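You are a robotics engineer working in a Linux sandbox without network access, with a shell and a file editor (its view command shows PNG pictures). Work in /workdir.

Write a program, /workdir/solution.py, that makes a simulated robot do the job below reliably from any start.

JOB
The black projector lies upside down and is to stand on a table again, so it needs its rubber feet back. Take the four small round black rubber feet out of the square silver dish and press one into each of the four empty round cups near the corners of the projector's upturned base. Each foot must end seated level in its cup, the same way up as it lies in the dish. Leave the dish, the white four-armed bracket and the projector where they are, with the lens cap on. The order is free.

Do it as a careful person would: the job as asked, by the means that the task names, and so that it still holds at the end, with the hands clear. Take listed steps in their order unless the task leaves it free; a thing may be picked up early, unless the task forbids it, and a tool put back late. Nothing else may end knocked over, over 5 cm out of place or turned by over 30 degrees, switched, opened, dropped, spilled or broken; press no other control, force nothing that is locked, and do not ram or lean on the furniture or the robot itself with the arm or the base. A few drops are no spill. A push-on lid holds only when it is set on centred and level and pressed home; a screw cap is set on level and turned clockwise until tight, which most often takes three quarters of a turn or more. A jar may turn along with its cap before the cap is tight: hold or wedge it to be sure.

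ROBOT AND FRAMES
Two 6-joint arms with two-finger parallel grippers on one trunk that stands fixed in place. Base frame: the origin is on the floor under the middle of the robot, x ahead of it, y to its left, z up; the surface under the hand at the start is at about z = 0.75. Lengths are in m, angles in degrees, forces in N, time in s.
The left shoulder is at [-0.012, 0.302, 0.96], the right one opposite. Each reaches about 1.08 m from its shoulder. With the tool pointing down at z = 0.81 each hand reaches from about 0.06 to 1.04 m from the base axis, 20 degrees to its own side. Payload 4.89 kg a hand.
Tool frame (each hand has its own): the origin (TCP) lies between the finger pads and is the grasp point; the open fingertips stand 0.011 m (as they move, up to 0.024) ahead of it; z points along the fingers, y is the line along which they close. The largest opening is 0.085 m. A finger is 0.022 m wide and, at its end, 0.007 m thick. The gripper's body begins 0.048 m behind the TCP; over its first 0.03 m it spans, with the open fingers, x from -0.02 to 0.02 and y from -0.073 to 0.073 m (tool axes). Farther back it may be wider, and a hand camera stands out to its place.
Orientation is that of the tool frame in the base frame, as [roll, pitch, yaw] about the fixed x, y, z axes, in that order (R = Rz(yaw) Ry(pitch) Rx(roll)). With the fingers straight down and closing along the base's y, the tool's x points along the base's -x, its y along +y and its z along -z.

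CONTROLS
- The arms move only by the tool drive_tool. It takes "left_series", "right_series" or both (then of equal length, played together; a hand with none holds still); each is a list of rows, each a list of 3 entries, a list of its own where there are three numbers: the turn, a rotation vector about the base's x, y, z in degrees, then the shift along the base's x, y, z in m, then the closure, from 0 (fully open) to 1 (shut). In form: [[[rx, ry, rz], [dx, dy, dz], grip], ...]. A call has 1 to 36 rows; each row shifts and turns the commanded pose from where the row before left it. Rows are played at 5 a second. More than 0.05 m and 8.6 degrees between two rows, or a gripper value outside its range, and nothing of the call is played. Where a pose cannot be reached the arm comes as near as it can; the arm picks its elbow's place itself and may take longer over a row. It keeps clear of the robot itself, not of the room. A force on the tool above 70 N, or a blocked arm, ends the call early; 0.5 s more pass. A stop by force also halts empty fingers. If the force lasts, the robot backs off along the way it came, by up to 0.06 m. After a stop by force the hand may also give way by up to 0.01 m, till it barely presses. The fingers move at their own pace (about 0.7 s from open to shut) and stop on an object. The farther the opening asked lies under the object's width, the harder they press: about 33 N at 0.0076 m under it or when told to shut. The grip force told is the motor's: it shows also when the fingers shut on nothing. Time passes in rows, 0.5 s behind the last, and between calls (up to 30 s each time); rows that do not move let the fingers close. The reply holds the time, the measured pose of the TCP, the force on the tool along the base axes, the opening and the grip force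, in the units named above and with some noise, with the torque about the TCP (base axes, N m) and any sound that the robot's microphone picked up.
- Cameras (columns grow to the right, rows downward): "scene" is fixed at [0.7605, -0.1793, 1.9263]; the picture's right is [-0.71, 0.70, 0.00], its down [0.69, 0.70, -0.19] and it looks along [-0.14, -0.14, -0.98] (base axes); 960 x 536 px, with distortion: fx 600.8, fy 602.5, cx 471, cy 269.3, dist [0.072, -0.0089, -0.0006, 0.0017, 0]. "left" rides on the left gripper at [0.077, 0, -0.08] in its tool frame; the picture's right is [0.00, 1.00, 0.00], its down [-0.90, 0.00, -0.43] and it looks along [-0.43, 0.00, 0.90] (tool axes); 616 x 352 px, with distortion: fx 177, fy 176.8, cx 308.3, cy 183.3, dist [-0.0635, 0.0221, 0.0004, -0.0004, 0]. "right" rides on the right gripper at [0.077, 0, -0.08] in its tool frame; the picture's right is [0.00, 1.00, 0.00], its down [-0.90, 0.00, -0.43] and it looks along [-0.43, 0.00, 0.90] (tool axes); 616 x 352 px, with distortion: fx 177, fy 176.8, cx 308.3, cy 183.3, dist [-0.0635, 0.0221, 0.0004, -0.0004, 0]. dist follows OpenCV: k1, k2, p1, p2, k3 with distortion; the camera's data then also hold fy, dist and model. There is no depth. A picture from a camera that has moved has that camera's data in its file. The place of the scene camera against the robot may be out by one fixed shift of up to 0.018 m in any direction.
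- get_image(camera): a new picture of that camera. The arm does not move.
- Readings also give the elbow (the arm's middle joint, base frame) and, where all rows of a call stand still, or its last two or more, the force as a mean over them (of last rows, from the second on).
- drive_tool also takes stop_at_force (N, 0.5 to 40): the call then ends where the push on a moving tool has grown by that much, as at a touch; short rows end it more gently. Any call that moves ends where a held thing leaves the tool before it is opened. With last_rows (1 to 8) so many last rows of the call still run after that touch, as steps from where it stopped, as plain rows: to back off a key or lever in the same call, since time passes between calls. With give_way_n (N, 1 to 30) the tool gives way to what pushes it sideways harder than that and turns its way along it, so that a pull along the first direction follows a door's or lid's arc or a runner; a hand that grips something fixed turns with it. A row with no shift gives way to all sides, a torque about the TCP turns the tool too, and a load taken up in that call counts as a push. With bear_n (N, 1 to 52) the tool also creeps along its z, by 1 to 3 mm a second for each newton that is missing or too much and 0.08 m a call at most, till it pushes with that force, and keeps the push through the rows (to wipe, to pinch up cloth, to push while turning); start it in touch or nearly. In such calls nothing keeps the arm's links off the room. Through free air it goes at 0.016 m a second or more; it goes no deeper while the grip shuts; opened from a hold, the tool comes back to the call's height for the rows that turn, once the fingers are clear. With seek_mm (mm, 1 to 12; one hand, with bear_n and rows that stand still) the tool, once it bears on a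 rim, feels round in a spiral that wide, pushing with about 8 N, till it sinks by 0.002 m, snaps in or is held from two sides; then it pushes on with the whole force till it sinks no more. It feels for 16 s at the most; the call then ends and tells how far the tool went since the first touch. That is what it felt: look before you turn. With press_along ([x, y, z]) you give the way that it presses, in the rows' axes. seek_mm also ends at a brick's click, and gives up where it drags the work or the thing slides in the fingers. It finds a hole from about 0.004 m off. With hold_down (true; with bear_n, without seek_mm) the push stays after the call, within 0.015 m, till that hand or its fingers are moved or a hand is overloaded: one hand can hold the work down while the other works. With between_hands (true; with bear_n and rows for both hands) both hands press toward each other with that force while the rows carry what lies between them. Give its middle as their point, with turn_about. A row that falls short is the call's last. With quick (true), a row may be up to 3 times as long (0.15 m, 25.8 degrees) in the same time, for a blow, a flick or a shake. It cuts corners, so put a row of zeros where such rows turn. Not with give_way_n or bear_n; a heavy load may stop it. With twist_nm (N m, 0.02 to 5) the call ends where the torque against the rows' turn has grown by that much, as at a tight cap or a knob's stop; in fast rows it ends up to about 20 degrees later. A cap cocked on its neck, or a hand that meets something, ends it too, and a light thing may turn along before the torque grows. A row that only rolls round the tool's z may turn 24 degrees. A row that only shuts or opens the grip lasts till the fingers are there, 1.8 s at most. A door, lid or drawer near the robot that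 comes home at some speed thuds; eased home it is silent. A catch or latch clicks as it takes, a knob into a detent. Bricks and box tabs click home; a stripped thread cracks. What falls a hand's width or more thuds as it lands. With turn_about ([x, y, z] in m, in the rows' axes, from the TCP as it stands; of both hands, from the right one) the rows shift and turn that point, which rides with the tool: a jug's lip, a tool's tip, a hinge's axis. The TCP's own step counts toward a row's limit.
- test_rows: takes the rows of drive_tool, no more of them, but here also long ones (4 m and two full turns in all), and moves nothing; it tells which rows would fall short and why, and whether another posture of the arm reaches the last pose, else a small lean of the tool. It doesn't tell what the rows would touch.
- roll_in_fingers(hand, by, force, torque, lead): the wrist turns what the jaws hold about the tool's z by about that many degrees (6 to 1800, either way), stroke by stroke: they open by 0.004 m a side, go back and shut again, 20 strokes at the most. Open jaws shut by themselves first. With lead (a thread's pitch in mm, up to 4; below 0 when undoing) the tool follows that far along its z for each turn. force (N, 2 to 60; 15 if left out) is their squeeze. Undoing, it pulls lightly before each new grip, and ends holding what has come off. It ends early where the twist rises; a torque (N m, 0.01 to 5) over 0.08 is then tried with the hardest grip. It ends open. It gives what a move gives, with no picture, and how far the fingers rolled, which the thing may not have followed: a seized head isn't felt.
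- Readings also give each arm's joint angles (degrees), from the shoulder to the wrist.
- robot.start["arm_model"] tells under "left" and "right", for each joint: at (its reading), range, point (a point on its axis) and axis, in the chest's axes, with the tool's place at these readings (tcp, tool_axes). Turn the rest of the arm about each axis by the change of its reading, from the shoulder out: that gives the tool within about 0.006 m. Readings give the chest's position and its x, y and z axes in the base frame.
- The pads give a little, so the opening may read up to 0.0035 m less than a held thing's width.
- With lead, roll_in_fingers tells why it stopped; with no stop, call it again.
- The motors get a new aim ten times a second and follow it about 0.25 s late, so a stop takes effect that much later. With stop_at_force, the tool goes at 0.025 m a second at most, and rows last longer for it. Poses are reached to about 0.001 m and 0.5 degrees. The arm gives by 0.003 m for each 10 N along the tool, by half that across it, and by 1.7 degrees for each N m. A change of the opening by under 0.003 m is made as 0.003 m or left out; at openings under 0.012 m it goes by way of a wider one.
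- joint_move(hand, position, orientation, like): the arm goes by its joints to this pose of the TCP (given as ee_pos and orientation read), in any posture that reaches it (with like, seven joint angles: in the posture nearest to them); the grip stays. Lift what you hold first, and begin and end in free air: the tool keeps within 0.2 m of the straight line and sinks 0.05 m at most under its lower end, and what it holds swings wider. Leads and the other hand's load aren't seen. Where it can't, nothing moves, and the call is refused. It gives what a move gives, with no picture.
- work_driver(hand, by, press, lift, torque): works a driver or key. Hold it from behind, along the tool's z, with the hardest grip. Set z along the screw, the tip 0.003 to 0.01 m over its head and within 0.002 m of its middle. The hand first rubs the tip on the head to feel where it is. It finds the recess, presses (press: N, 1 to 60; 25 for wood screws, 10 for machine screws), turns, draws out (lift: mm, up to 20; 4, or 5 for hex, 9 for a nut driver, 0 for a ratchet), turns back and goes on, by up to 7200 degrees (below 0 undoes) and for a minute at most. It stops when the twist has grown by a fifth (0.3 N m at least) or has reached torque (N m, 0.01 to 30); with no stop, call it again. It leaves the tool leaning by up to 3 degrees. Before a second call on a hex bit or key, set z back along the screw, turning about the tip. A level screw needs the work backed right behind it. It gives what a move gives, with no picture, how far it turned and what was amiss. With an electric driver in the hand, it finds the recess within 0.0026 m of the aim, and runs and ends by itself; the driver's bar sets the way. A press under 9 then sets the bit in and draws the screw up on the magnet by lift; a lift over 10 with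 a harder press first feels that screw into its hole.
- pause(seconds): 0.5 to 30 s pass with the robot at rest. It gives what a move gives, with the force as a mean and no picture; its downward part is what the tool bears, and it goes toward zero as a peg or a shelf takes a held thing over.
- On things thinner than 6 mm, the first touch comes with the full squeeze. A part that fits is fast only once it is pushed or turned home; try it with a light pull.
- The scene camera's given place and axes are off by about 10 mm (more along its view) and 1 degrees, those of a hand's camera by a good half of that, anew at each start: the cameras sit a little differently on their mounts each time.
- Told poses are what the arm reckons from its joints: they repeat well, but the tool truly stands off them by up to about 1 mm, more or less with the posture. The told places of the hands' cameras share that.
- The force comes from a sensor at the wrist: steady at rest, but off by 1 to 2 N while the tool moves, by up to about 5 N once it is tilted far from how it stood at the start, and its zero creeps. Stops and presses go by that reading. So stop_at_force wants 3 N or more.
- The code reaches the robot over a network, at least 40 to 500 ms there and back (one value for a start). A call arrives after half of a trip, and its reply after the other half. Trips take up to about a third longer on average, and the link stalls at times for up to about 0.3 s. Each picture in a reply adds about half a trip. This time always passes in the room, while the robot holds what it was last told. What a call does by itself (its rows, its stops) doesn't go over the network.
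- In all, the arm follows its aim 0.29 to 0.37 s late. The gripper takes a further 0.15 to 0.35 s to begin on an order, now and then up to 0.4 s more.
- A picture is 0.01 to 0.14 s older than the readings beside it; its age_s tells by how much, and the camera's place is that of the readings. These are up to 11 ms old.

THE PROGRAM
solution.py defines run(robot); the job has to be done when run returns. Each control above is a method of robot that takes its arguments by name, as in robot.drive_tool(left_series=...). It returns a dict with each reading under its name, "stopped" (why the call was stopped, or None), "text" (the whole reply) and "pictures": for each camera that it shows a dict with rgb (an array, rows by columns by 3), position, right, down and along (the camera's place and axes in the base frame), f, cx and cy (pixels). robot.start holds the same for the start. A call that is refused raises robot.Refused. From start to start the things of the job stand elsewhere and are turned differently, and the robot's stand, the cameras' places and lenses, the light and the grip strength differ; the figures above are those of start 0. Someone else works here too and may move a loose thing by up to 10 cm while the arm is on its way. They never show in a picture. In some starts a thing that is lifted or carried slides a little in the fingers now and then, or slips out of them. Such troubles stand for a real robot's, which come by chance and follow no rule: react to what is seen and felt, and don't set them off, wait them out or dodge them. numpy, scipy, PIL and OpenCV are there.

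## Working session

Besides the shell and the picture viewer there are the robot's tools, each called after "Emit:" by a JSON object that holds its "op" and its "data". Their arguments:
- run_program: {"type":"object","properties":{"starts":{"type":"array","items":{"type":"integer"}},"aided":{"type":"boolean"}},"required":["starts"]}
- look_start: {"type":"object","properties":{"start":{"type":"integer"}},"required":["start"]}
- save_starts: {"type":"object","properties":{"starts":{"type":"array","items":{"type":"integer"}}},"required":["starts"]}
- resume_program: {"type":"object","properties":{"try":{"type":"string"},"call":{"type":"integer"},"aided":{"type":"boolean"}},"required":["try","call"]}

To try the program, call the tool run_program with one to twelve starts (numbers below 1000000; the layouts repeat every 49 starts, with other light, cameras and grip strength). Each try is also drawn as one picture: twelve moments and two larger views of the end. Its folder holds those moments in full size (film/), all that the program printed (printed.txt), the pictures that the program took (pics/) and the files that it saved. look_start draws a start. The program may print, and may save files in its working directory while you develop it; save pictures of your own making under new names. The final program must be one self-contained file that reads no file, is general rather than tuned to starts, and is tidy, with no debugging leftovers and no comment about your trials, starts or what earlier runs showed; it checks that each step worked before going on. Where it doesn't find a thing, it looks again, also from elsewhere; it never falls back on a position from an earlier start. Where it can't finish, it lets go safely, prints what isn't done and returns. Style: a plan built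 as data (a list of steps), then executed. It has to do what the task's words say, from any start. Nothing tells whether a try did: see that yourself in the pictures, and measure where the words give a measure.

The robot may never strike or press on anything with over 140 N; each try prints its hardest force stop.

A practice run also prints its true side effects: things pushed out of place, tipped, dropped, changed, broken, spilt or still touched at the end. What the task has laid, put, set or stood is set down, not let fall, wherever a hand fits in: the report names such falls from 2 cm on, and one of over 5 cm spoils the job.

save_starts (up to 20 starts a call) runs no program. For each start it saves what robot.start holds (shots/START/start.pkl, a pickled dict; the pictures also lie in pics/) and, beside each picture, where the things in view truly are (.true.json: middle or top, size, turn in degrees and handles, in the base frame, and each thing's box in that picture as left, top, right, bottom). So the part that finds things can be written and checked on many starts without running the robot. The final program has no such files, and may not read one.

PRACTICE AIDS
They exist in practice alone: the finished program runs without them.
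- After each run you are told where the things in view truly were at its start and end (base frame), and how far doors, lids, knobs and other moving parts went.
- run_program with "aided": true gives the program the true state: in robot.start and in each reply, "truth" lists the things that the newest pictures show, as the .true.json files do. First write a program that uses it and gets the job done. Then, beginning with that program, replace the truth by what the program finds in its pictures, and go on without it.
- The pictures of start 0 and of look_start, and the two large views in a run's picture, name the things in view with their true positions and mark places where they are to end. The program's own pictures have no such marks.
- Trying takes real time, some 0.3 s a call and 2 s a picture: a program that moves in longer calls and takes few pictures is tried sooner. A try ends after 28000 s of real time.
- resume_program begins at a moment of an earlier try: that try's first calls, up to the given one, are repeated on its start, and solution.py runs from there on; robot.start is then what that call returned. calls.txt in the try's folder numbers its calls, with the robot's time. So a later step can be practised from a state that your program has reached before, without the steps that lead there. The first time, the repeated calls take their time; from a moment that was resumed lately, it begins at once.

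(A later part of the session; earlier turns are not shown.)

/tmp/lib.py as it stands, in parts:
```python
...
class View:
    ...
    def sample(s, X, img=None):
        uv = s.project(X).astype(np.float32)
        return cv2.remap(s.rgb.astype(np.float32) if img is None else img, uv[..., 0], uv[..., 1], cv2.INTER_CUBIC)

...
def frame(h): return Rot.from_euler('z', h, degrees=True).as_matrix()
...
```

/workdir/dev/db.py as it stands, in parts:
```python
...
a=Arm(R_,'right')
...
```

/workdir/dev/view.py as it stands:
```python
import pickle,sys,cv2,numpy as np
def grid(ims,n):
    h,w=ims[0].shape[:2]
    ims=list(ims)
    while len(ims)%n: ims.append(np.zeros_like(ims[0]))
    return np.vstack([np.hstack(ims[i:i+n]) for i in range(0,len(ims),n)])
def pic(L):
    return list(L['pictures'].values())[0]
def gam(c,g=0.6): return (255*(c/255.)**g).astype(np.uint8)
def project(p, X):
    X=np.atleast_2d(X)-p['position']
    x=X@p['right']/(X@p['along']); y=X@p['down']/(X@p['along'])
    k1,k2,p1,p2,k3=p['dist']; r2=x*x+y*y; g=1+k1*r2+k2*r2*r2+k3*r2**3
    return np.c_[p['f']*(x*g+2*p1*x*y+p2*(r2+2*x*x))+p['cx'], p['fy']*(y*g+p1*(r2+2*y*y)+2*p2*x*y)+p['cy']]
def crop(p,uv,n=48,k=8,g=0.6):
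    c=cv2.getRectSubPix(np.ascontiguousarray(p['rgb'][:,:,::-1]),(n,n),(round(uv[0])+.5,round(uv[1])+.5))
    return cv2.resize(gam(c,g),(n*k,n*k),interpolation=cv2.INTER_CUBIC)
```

View /tmp/a.png

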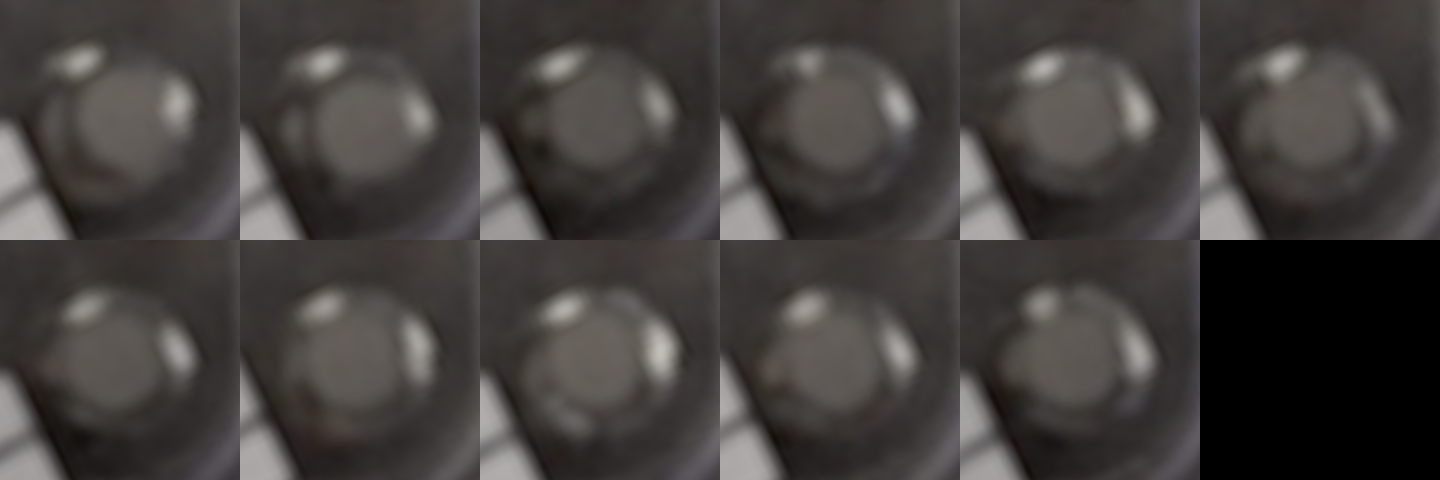

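```bash
cd /workdir; ls shots/0 shots/0/pics; cat dev/db.py; cat > /tmp/t.py <<'E'
import sys; sys.path[:0]=['/tmp','/workdir/dev']
from lib import *; from view import *
ims=[]
for s in (0,5,12,18,24,31):
    S=pickle.load(open(f'/workdir/shots/{s}/start.pkl','rb'))
    ims.append(S['pictures']['scene']['rgb'][:,:,::-1])
    print(s,ims[-1].shape,S['pictures']['scene']['position'])
cv2.imwrite('/tmp/a.png',grid(ims,2))
E
python3 /tmp/t.py
```

```text
shots/0:
pics
start.pkl

shots/0/pics:
000_left.json
000_left.png
000_left.true.json
000_right.json
000_right.png
000_right.true.json
000_scene.json
000_scene.png
000_scene.true.json
import sys; sys.path.insert(0,'dev')
from base import *
D=pickle.load(open(sys.argv[1],'rb'))
class R_: start=pickle.load(open('shots/8/start.pkl','rb'))
a=Arm(R_,'right')
def tp(L): return np.array(L['right_ee_pos']),Rot.from_euler('xyz',L['right_orientation'],degrees=True).as_matrix()
Ms=[];ts=[]
for p,R,L,c in D:
    t,Rm=tp(L); A=np.column_stack([c['right'],c['down'],c['along']]); Ms.append(Rm.T@A)
M=Rot.from_matrix(Ms).mean().as_matrix()
for p,R,L,c in D:
    t,Rm=tp(L); A=np.column_stack([c['right'],c['down'],c['along']]); Rm=A@M.T; ts.append(Rm.T@(c['position']-t))
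print(np.std(ts,0))
q0=None
for i,(p,R,L,c) in enumerate(D):
    t,Rm=tp(L); A=np.column_stack([c['right'],c['down'],c['along']]); Rm=Rot.from_matrix(A@M.T).as_matrix()
    pm=t+Rm@CORNER; qc=a.joints(p,R); qm=a.joints(pm,Rm)
    if q0 is None: q0=qc;p0=p
    f=lambda v,k:' '.join('%4d'%round(x*k) for x in v)
    print('%2d'%i,f(p-p0,1e4),'|',f(pm-p0,1e4),'|',f(qc-q0,100),'|',f(qm-q0,100))
0 (536, 960, 3) [ 0.7605 -0.1793  1.9263]
5 (536, 960, 3) [ 0.8513 -0.0984  1.9851]
12 (536, 960, 3) [ 0.7027 -0.0133  2.0251]
18 (536, 960, 3) [ 0.8623 -0.0646  1.981 ]
24 (536, 960, 3) [ 1.0231 -0.0277  1.9833]
31 (536, 960, 3) [1.2238 0.0058 1.9827]
```

View /tmp/a.png

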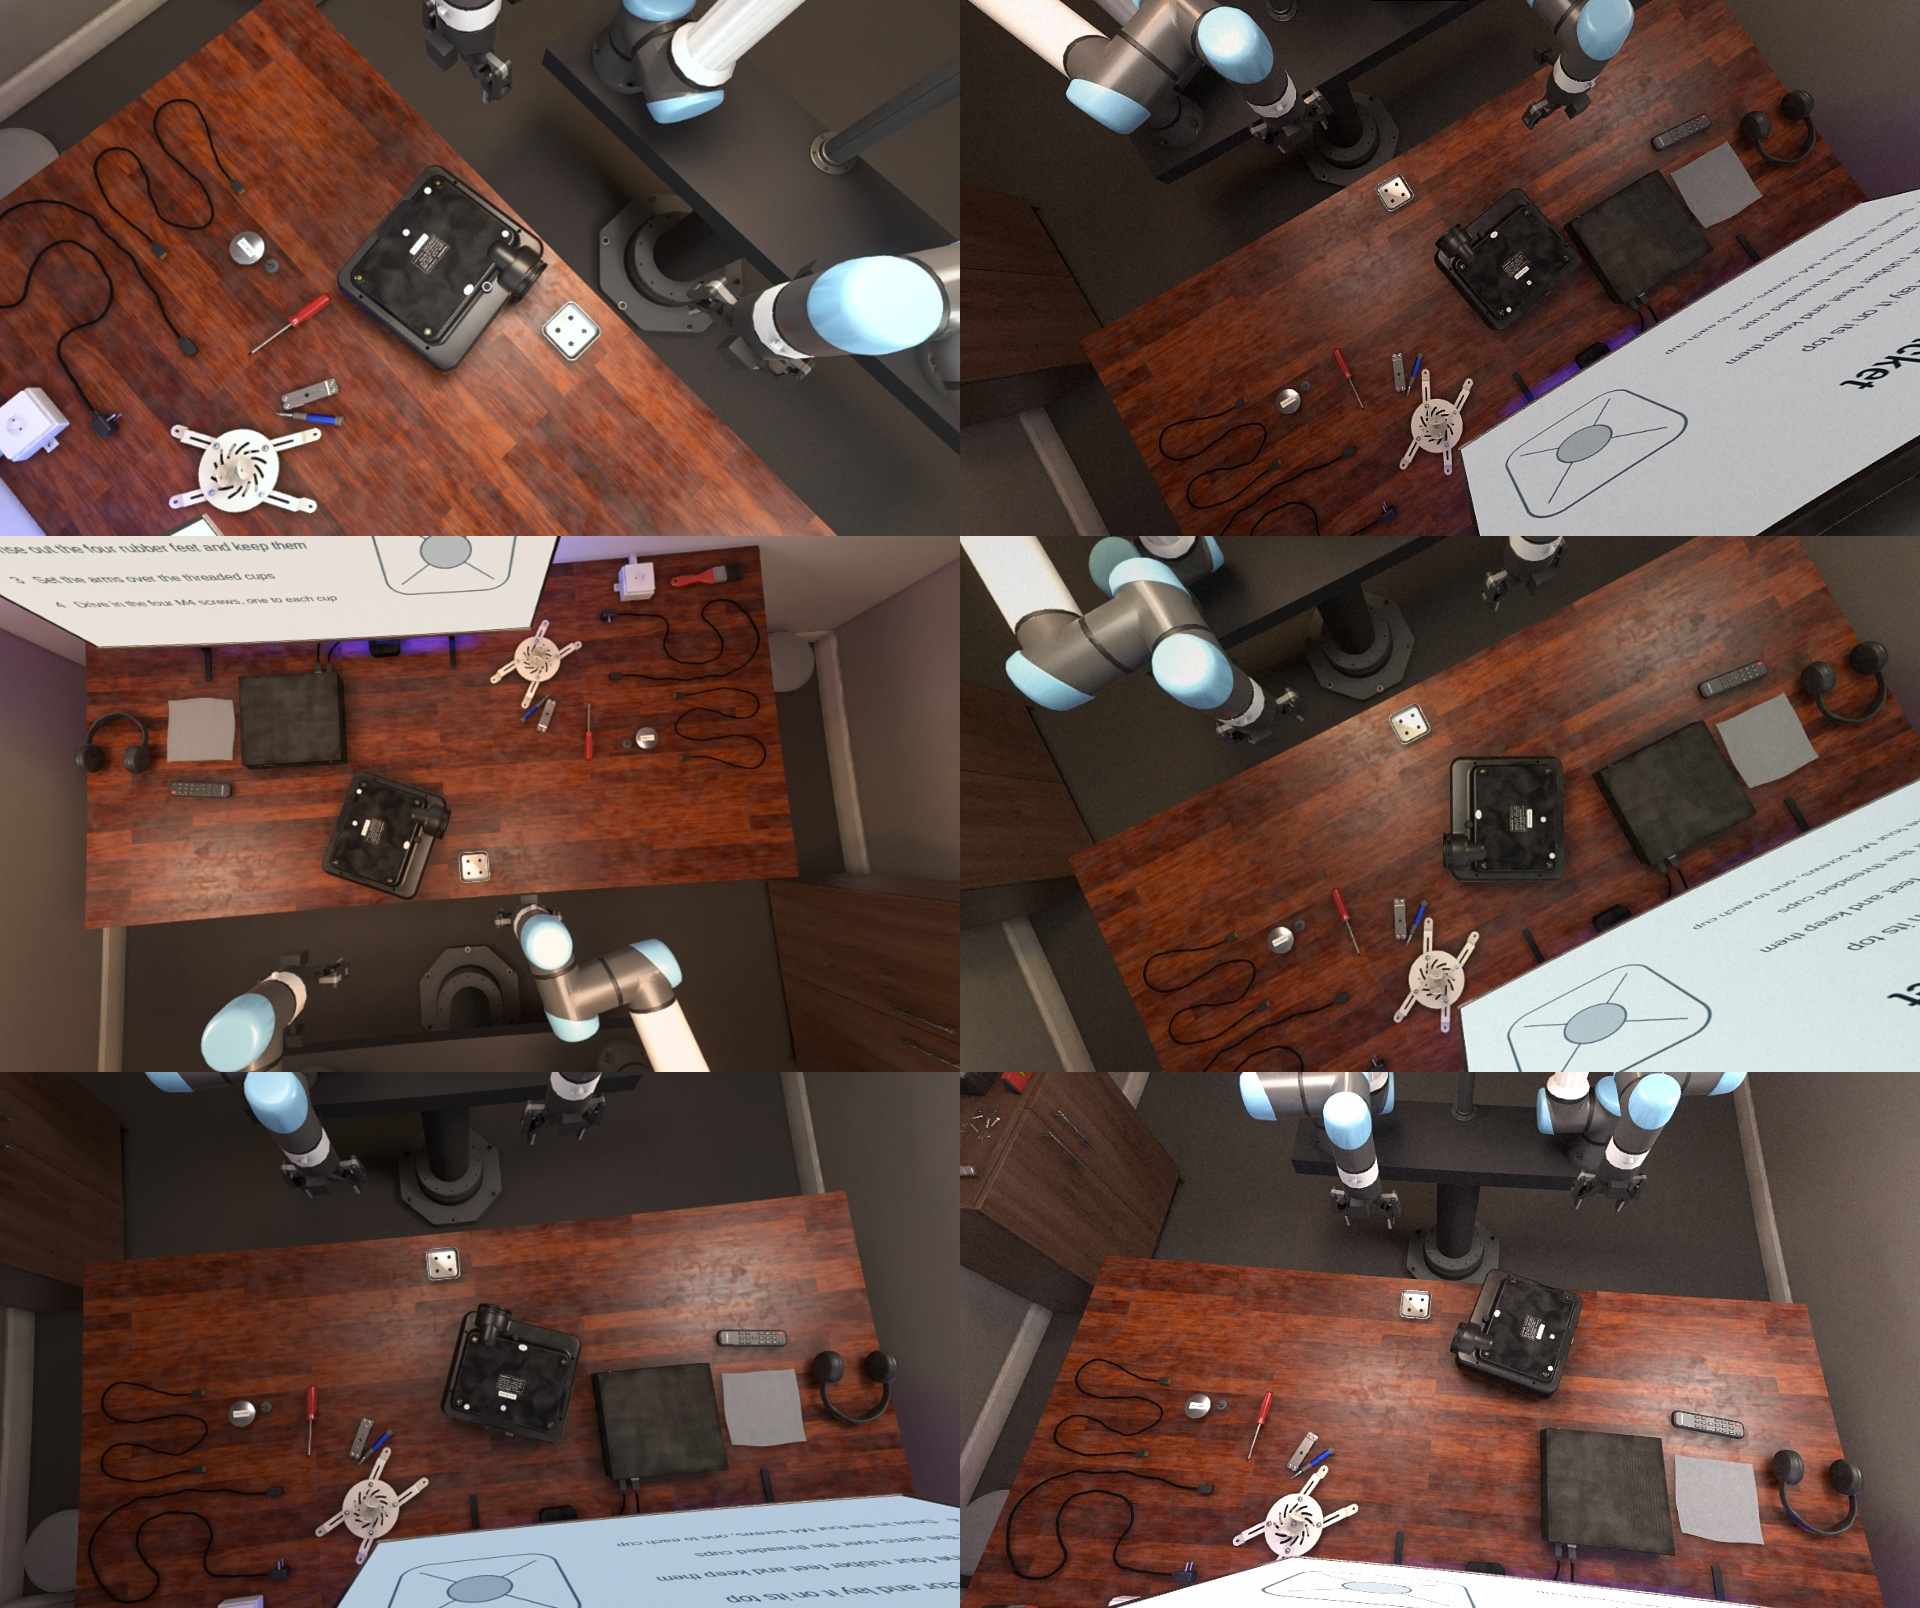

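```bash
cd /workdir; python3 -c "
import json
T=json.load(open('shots/5/pics/000_scene.true.json'))
T=T if isinstance(T,list) else T[list(T)[0]]
for t in T: print({k:v for k,v in t.items() if k!='box'})
" | cut -c1-260 | head -40; cat > /tmp/t.py <<'E'
import sys,json; sys.path[:0]=['/tmp','/workdir/dev']
from lib import *; from view import *
ims=[]
for s in range(0,40,2):
    S=pickle.load(open(f'/workdir/shots/{s}/start.pkl','rb'))
    T=json.load(open(f'/workdir/shots/{s}/pics/000_scene.true.json'))
    T=T if isinstance(T,list) else T[list(T)[0]]
    pr=[t for t in T if t['name']=='projector'][0]
    g=np.arange(-.19,.19,.001); X=np.stack(np.meshgrid(g,-g,[0.]),-1)[:,:,0]@frame(pr['yaw']).T+[*pr['centre'][:2],.8586]
    ims.append(gam(np.clip(View(S['pictures']['scene']).sample(X),0,255),.7)[:,:,::-1])
cv2.imwrite('/tmp/a.png',grid(ims,5))
E
python3 /tmp/t.py
```

```text
Traceback (most recent call last):
  File "<string>", line 5, in <module>
    for t in T: print({k:v for k,v in t.items() if k!='box'})
             ^
TypeError: 'float' object is not iterable
Traceback (most recent call last):
  File "/tmp/t.py", line 8, in <module>
    pr=[t for t in T if t['name']=='projector'][0]
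                   ^
TypeError: 'float' object is not iterable
```

View /tmp/a.png

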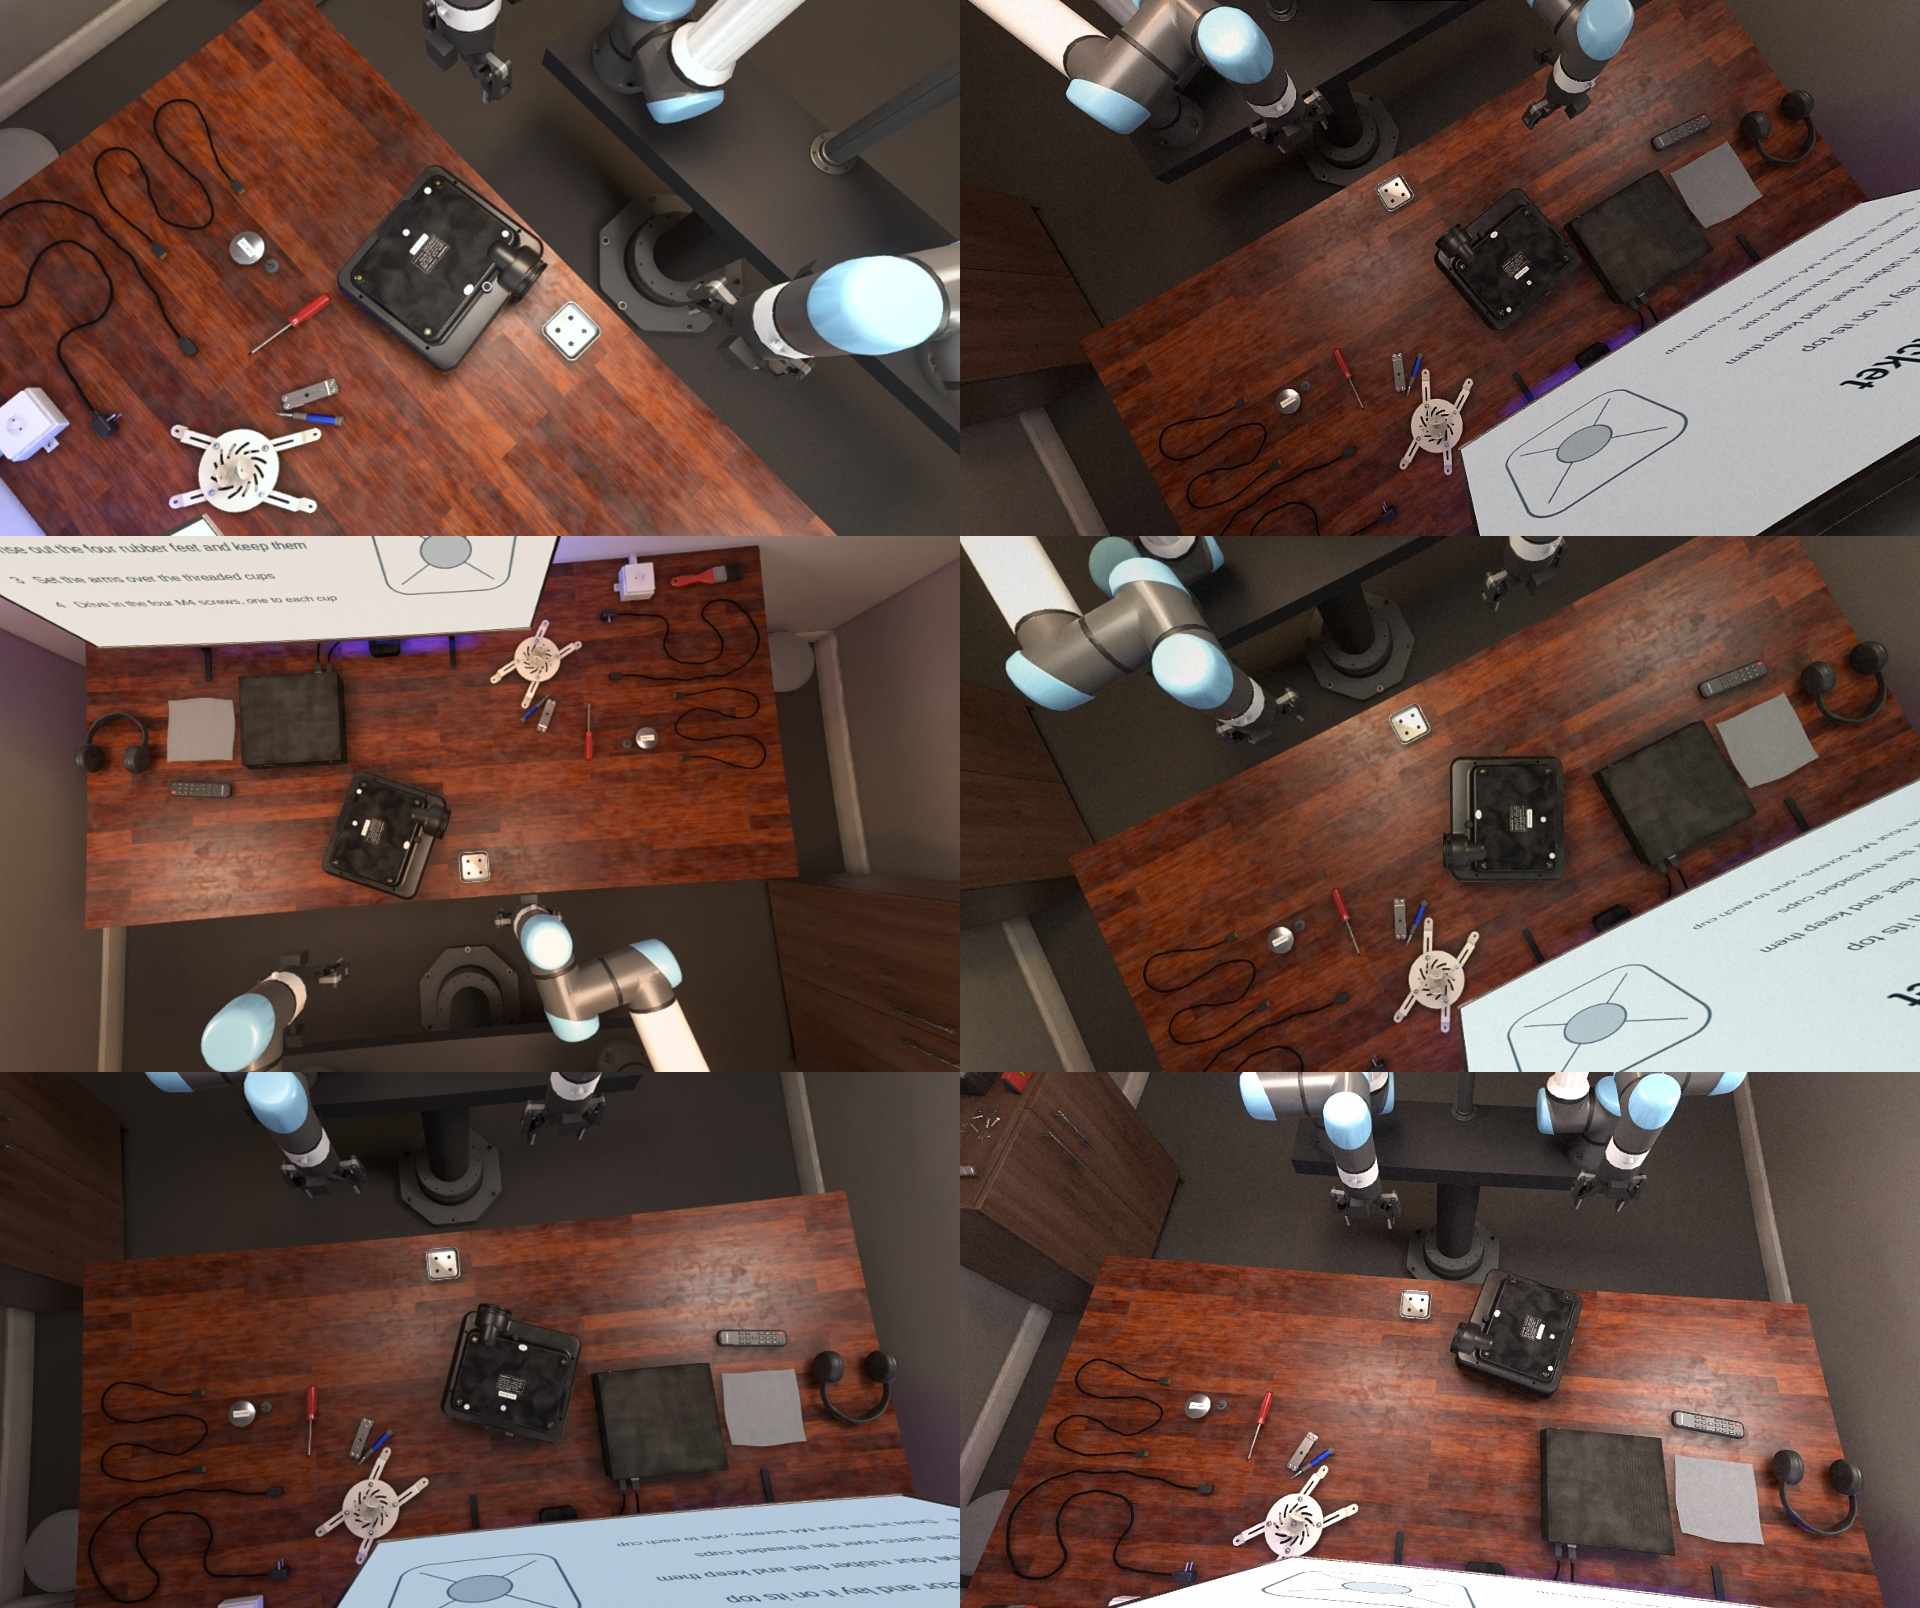

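```bash
cd /workdir; python3 -c "
import json
T=json.load(open('shots/5/pics/000_scene.true.json'))
print({k:(v if not isinstance(v,list) else len(v)) for k,v in T.items()})
for k,v in T.items():
  if isinstance(v,list):
    for t in v: print(t)
" | cut -c1-220 | head -34
cat >> dev/view.py <<'E'
import json
def shot(s):
    S=pickle.load(open(f'/workdir/shots/{s}/start.pkl','rb'))
    T=json.load(open(f'/workdir/shots/{s}/pics/000_scene.true.json'))
    T=[v for v in T.values() if isinstance(v,list)][0]
    return S,T
def named(T,n): return [t for t in T if t['name']==n]
E
cat > /tmp/t.py <<'E'
import sys,json; sys.path[:0]=['/tmp','/workdir/dev']
from lib import *; from view import *
ims=[]
for s in range(0,40,2):
    S,T=shot(s)
    pr=[t for t in T if t['name']=='projector'][0]
    g=np.arange(-.19,.19,.001); X=np.stack(np.meshgrid(g,-g,[0.]),-1)[:,:,0]@frame(pr['yaw']).T+[*pr['centre'][:2],.8586]
    ims.append(gam(np.clip(View(S['pictures']['scene']).sample(X),0,255),.7)[:,:,::-1])
cv2.imwrite('/tmp/b.png',grid(ims,5))
E
python3 /tmp/t.py
```

```text
{'time_s': 0.0, 'things': 11}
{'name': 'lens side rear foot cup', 'top': [0.981, 0.064, 0.865], 'size': [0.012, 0.012], 'yaw': -82.0}
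{'name': 'lens side front foot cup', 'top': [0.824, 0.041, 0.865], 'size': [0.012, 0.012], 'yaw': -82.0}
{'name': 'vent side rear foot cup', 'top': [0.948, 0.29, 0.865], 'size': [0.012, 0.012], 'yaw': -82.0}
{'name': 'vent side front foot cup', 'top': [0.791, 0.267, 0.865], 'size': [0.012, 0.012], 'yaw': -82.0}
{'name': 'screw dish', 'centre': [0.53, 0.0, 0.756], 'size': [0.09, 0.09, 0.012], 'yaw': -90.0, 'tilt': 0, 'foot_top_z': [0.75, 0.762], 'box': [415, 173, 454, 212]}
{'name': 'projector', 'centre': [0.87, 0.163, 0.81], 'size': [0.32, 0.281, 0.12], 'yaw': -82.0, 'tilt': 0, 'foot_top_z': [0.75, 0.87], 'box': [474, 187, 622, 332]}
{'name': 'lens cap', 'centre': [0.728, 0.06, 0.822], 'size': [0.09, 0.09, 0.008], 'yaw': -82.0, 'tilt': 90, 'foot_top_z': [0.777, 0.867], 'box': [475, 223, 501, 247]}
{'name': 'ceiling bracket', 'centre': [1.156, -0.24, 0.775], 'size': [0.141, 0.141, 0.003], 'yaw': -90.0, 'tilt': 0, 'foot_top_z': [0.774, 0.776], 'box': [451, 399, 503, 452]}
{'name': 'tilt foot', 'centre': [0.777, 0.133, 0.857], 'size': [0.018, 0.018, 0.018], 'yaw': -82.0, 'tilt': 0, 'foot_top_z': [0.848, 0.866], 'box': [518, 230, 526, 237]}
{'name': 'dust filter', 'centre': [0.878, 0.308, 0.817], 'size': [0.007, 0.051, 0.074], 'yaw': -82.0, 'tilt': 0, 'foot_top_z': [0.78, 0.855], 'handles': [[0.878, 0.308, 0.852]], 'box': [589, 224, 604, 240]}
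{'name': 'focus ring', 'centre': [0.737, 0.061, 0.822], 'handles': [[0.738, 0.061, 0.822]], 'moves': 'turns', 'axis': [-0.99, -0.14, 0.0], 'pivot': [0.744, 0.062, 0.822], 'now': 20.0, 'shut_open': [0.0, 120.0], 'box': [4
```

View /tmp/b.png

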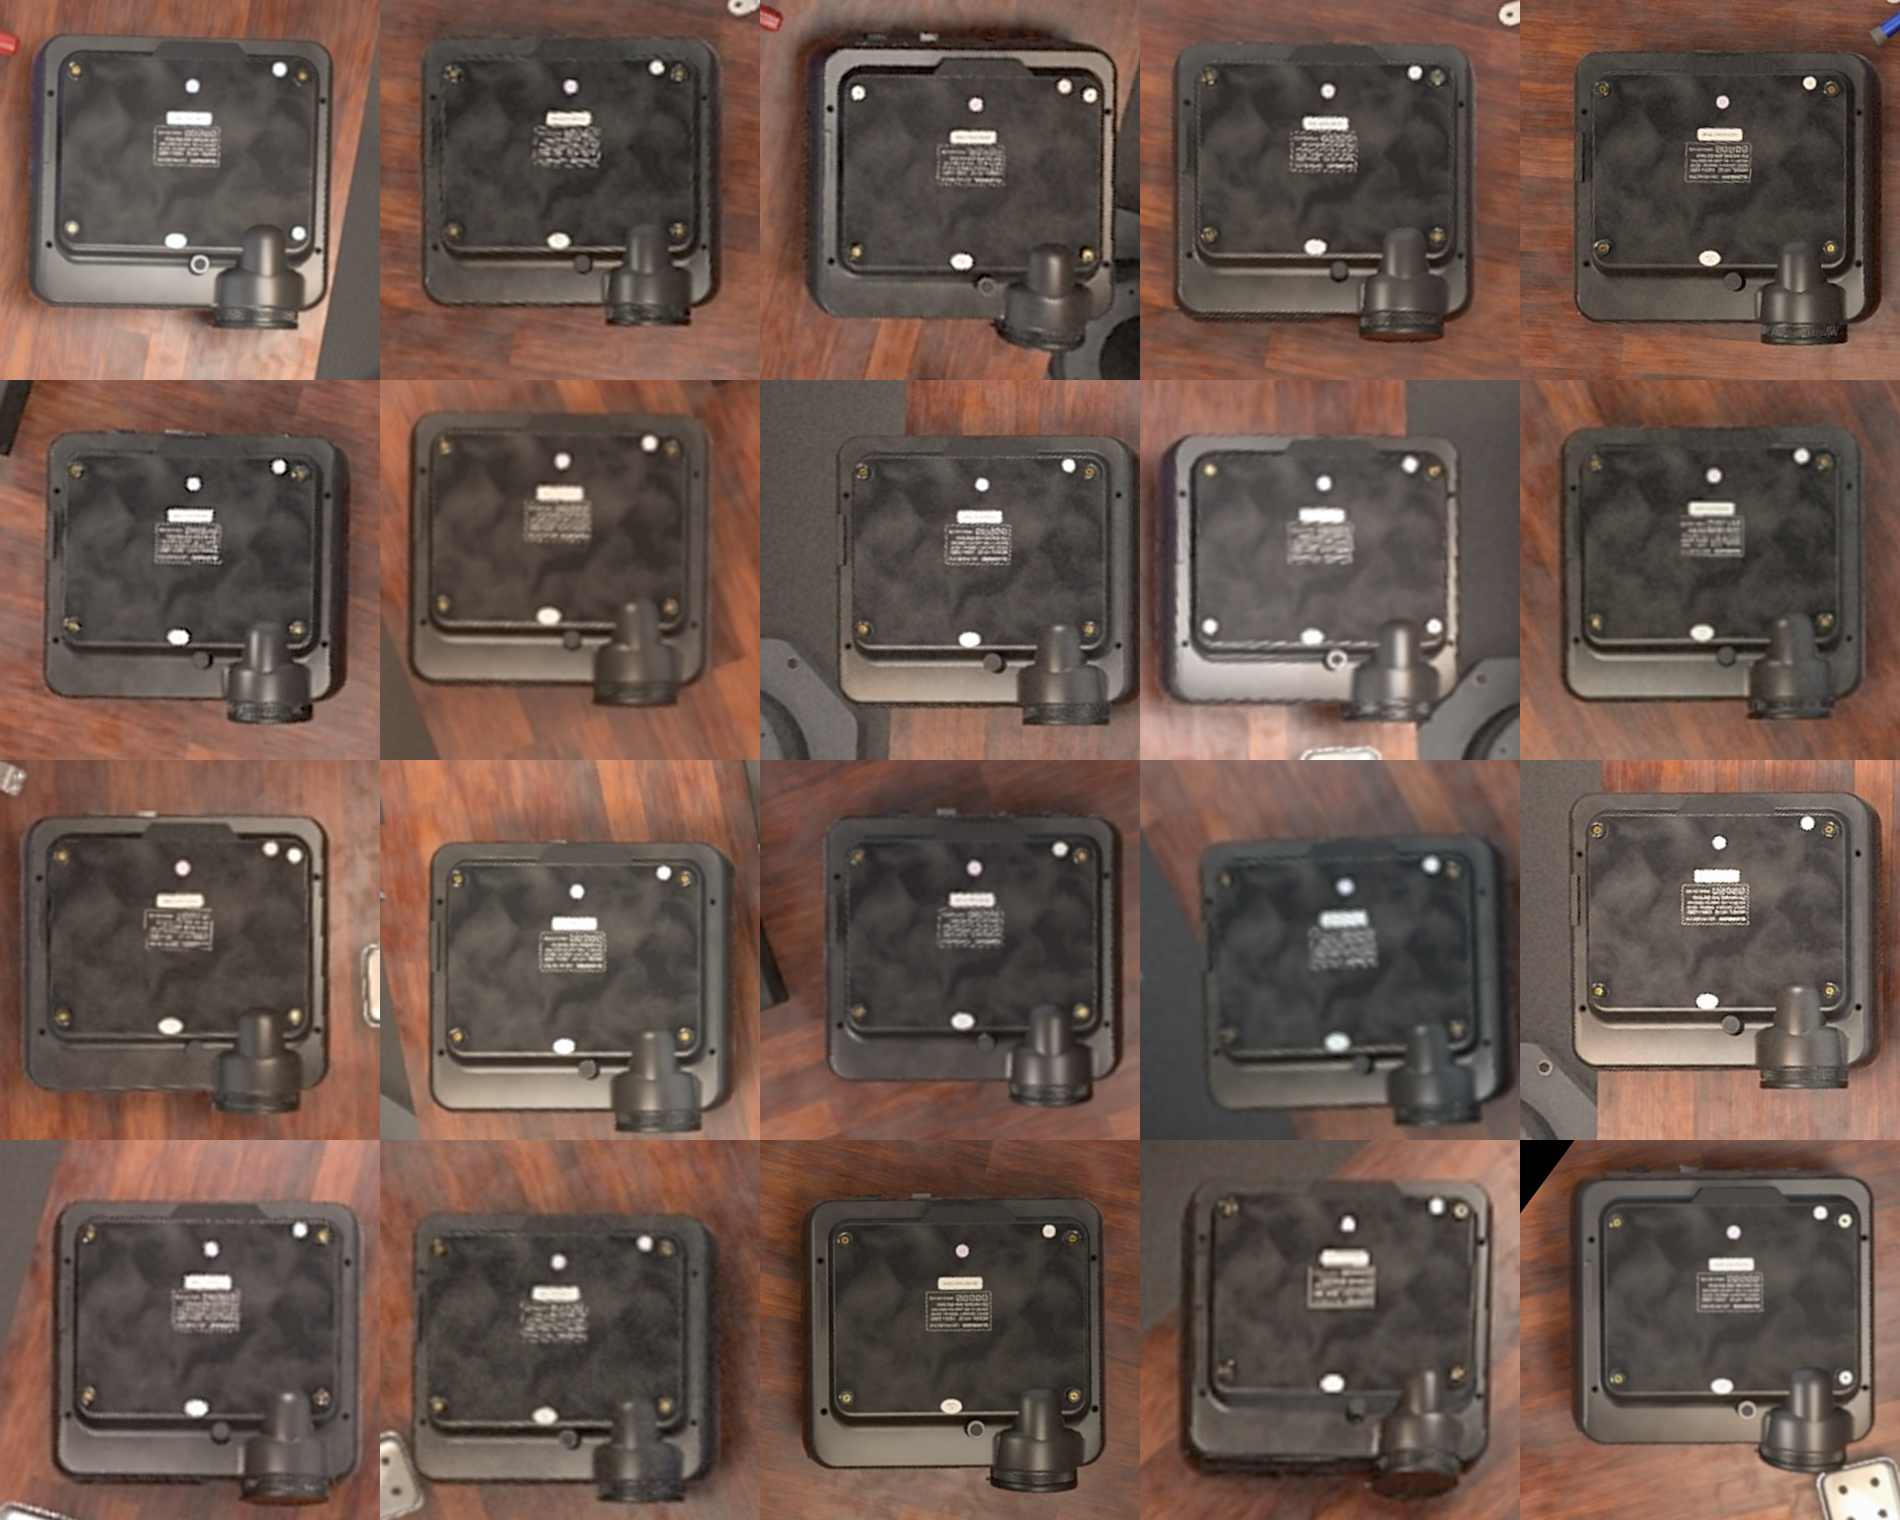

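```bash
cd /workdir; sed -n '/^def run/,$p' runs/009_start8/solution.py; python3 - <<'E'
import pickle,numpy as np
S=pickle.load(open('/workdir/shots/8/start.pkl','rb'))
for side in ('left','right'):
    m=S['arm_model'][side]; print(side,m['range'],m['point'][0])
for s in range(0,40,4):
    S=pickle.load(open(f'/workdir/shots/{s}/start.pkl','rb'))
    print(s,S['left_ee_pos'],S['right_ee_pos'],S['left_orientation'],S['chest position'])
print(S['pictures']['left'].keys())
E
head -c 2500 runs/009_start8/printed.txt
```

```text
def run(robot):
    dish, feet, cups, P = truth(robot)
    l, a = Arm(robot, 'left'), Arm(robot, 'right')
    park(l)
    a.go(dish + [0, 0, 0.25], a.head(dish, 20), 40, grip=0.78)
    feet = calibrate(a, feet)
    hd = a.head(dish, 20)
    a.go(dish + [0, 0, 0.015], hd, 40, grip=0.85)
    a.rel([0, 0, -0.03], step=0.001, stop_at_force=4)
    floor = a.meas()[0][2]
    a.rel([0, 0, 0.015]); a.go(grip=0.78)
    for n in range(2):
        f, cup = feet[n], cups[n]
        H = frame(hd)
        a.go(np.r_[f[:2], 0.92], hd, grip=0.78)
        a.go(np.r_[f[:2], floor + 0.012] - 0.03 * H[:, 0], hold=1)
        c, R, sup, st = circle(look(a, 'foot'), f, 0.005, DARK, span=0.003)
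        goal = np.r_[c[:2], floor + 0.0013] + 0.0005 * H[:, 0]
        a.go(goal + [0, 0, 0.008]); k = settle(a, goal)
        print('== settle', k, mm(a.meas()[0] - goal), 'foot before', mm(H.T @ (c - a.meas()[0])))
        a.go(grip=0.93, hold=1, tag='shut')
        rel = c - a.meas()[0]; prot = a.meas()[0][2] - floor
        a.rel([0, 0, 0.012], hold=1)
        v = look(a, 'held')
        c2, R, sup, st = circle(v, a.meas()[0] + rel, 0.005, DARK, fixed=True, span=0.003)
        rel = H.T @ (c2 - a.meas()[0]); print('held', mm(rel), mm(R), sup, 'prot', mm(prot))
        a.go(np.r_[a.p[:2], 0.885])
        h = a.head(cup, 15); H = frame(h)
        a.go(cup + [0, 0, 0.02] - 0.03 * H[:, 0], h)
        for off in ([-0.03, 0, 0.01], [-0.06, 0, 0.01], [-0.03, 0.02, 0.01], [-0.027, 0, 0.008]):
            a.go(cup + H @ off, hold=1)
            c, R, sup, st = circle(look(a, 'cup'), cup, 0.0034, BRASS, span=0.0025)
            print('cup', mm(H.T @ (c - cup)), mm(R), sup, 'w', a.get('width'))
        for dx, dy in [(0, 0), (.5, 0), (1, 0), (1.5, 0), (-.5, 0), (-1, 0), (-1.5, 0), (0, .5), (0, 1), (0, 1.5), (0, -.5), (0, -1), (0, -1.5), (0, 0)]:
            goal = c + H @ [dx / 1000 - rel[0], dy / 1000 - rel[1], 0]; goal[2] = 0.868 + prot + 0.002
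            settle(a, goal, 0.00025)
            a.rel([0, 0, -0.01], step=0.001, stop_at_force=3)
            p = a.meas()[0]
            print((dx, dy), mm(H.T @ (p - c) + rel)[:2], 'z', mm(p[2] - 0.868), a.get('ft_force'), a.get('width'))
            if (dx, dy) != (0, 0): a.rel([0, 0, 0.006])
            else:
                tr(a, 'in', cup); a.rel([0, 0, 0.006])
        settle(a, goal, 0.00025)
        a.rel([0, 0, -0.01], step=0.001, stop_at_force=3)
        a.go(grip=0.82, hold=1); tr(a, 'released', cup)
        a.rel([0, 0, 0.012]); a.go(grip=1); tr(a, 'released', cup)
        settle(a, np.r_[c[:2], 0.876])
        a.rel([0, 0, -0.012], step=0.001, stop_at_force=3, tag='touch')
        for k in range(8): a.rel([0, 0, -0.002], hold=2, tag='press')
        a.rel([0, 0, 0.03]); tr(a, 'pressed', cup)
        a.rel([0, 0, -0.02], step=0.001, stop_at_force=3, tag='touch')
        a.rel([0, 0, 0.03])
    a.save()
left [[-170.0, 170.0], [-95.0, 112.0], [0.0, 0.0], [2.0, 164.0], [-66.0, 273.0], [-170.0, 170.0], [-175.0, 175.0]] [0.06, 0.42, 0.0]
right [[-170.0, 170.0], [-95.0, 112.0], [0.0, 0.0], [2.0, 164.0], [-66.0, 273.0], [-170.0, 170.0], [-175.0, 175.0]] [0.06, -0.42, 0.0]
0 [0.4741, 0.0103, 1.1782] [0.4647, -0.476, 1.172] [-179.9, 0.0, 180.0] [0.0, -0.0001, 0.9601]
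4 [0.5606, -0.0036, 1.0929] [0.5685, -0.5054, 1.1626] [-180.0, 0.0, 180.0] [-0.0002, 0.0001, 0.9599]
8 [0.5305, 0.1823, 1.1256] [0.6142, -0.3667, 1.1009] [-180.0, 0.0, 180.0] [0.0002, -0.0, 0.96]
12 [0.4865, 0.2781, 1.1858] [0.541, -0.1455, 1.0806] [180.0, 0.0, 180.0] [-0.0002, 0.0001, 0.9598]
16 [0.4686, 0.0736, 1.1727] [0.467, -0.4206, 1.1674] [180.0, 0.0, -180.0] [0.0002, 0.0, 0.9598]
20 [0.5319, 0.176, 1.0875] [0.5684, -0.3335, 1.172] [180.0, -0.1, 180.0] [-0.0001, 0.0, 0.96]
24 [0.523, 0.2022, 1.1593] [0.5673, -0.2463, 1.1145] [-180.0, -0.1, -180.0] [-0.0001, -0.0002, 0.96]
28 [0.5381, 0.5206, 1.1454] [0.4718, -0.0552, 1.1505] [180.0, 0.0, -180.0] [-0.0002, 0.0001, 0.9601]
32 [0.6703, 0.3559, 1.0891] [0.5402, -0.1491, 1.146] [180.0, 0.0, -180.0] [-0.0001, -0.0001, 0.96]
36 [0.6201, 0.4065, 1.136] [0.471, -0.0545, 1.1527] [-180.0, 0.0, 180.0] [-0.0001, -0.0, 0.9599]
dict_keys(['position', 'right', 'down', 'along', 'f', 'cx', 'cy', 'fy', 'dist', 'model', 'age_s', 'rgb'])
cal 22 0.12 [ -4.7   1.  -10.5] [-0.72 -0.32  0.36] [[0.5, 0.0, -0.2], [0.4, -0.0, -0.7], [0.5, 0.2, -0.2], [0.3, 0.0, -0.2]]
== settle 5 [-0.36  0.55  0.2 ] foot before [-0.71 -0.62  0.75]
shut [ 0.5627 -0.1172  0.7551] err [-0.2  0.6  0.2] F [2.  0.1 2.2] w 0.0101 25.4  45.8
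held [-0.76 -0.91  0.65] 4.95 0.5833333333333334 prot 1.6
cup [ 1.17 -0.77  0.  ] 3.48 1.0 w 0.0101
cup [ 0.75 -0.78  0.  ] 3.44 1.0 w 0.0101
cup [ 1.1  -1.02  0.  ] 3.49 1.0 w 0.0101
cup [ 1.   -0.93  0.  ] 3.47 1.0 w 0.0101
(0, 0) [-0.15  0.12] z -0.55 [2.5 0.4 2.9] 0.0101
    in [1. 0. 4.] [0.945, -0.248, 0.869] 0 [0.867, 0.872]
(0.5, 0) [0.25 0.26] z -0.35 [2.6 0.8 2.8] 0.0101
(1, 0) [1.42 0.13] z 0.65 [2.3 1.1 2.9] 0.0101
(1.5, 0) [ 1.33 -0.05] z 0.65 [2.3 0.7 2.9] 0.0101
(-0.5, 0) [ 0.08 -0.33] z -0.55 [1.9 0.6 2.5] 0.0101
(-1, 0) [-1.26 -0.1 ] z -0.75 [2.3 0.5 2.4] 0.0101
(-1.5, 0) [-1.31  0.02] z -0.45 [2.  0.5 3.1] 0.0101
(0, 0.5) [-0.06  0.3 ] z -0.45 [2.6 0.9 3.1] 0.0101
(0, 1) [-0.29  0.83] z -0.67 [2.1 0.3 1.8] 0.0101
(0, 1.5) [-0.06  0.75] z -0.55 [2.  0.1 2.6] 0.0101
(0, -0.5) [-0.64 -0.2 ] z -0.45 [1.4 0.9 3.5] 0.0101
(0, -1) [-0.09 -0.68] z -0.75 [1.9 0.9 3.1] 0.0101
(0, -1.5) [-0.13 -1.13] z 1.53 [1.4 0.8 1.7] 0.0101
(0, 0) [-0.42  0.47] z -0.45 [2.  0.7 2.4] 0.0101
    in [0. 0. 3.] [0.944, -0.248, 0.868] 0 [0.866, 0.871]
    released [1. 0. 3.] [0.945, -0.248, 0.868] 0 [0.865, 0.87]
    released [1. 0. 3.] [0.945, -0.248, 0.868] 0 [0.865, 0.87]
touch [ 0.946  -0.2486  0.8693] err [ 0.6 -0.3  0. ] F [2.  0.9 2.5] w 0.0 32.4 e on the tool changed by as mu 246.3
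press [ 0.9459 -0.2486  0.8693] err [ 0.5 -0.3  1.9] F [1.8 0.8 5.3] w 0.0 32.8  247.7
press [ 0.9459 -0.2486  0.8691] err [ 0.5 -0.3  3.7] F [1.6 1.1 8.5] w 0.0 32.7  249.0
press [ 0.946  -0.2486  0.869 ] err [ 0.5 -0.3  5.6] F [ 1.4  0.8 11.9] w 0.0 33.1  250.3
press [ 0.946  -0.2487  0.8689] err [ 0.6 -0.3  7.6] F [ 0.8  1.  15. ] w 0.0 32.8  251.6
press [ 0.9458 -0.2487  0.8687] err [ 0.4 -0.4  9.4] F [ 0.3  0.9 17.8] w 0.0 33.1  252.9
press [ 0.9458 -0.2488  0.8687] err [ 0.3 -0.5 11.4] F [ 0.1  1.  19.6] w 0.0 33.2  254.2
press [ 0.9458 -0.2489  0.8686] err [ 0.3 -0.5 13.3] F [-0.3  1.4 24.1] w 0.0 32.7  255.6
press [ 0.9458 -0.2488  0.8686] err [ 0.4 -0.5 15.3] F [-0.8  1.3 25.9] w 0.0 32.9  256.9
    pressed [1. 0. 3.] [0.945, -0.248, 0.868] 0 [0.865, 0.87]
touch [ 0.9457 -0.2488  0.8691] err [ 0.3 -0.5  0. ] F [2.5 0.6 2.6] w 0.0 33.6 e on the tool changed by as mu 262.1
== settle 5 [ 0.5   0.15 -0.3
```

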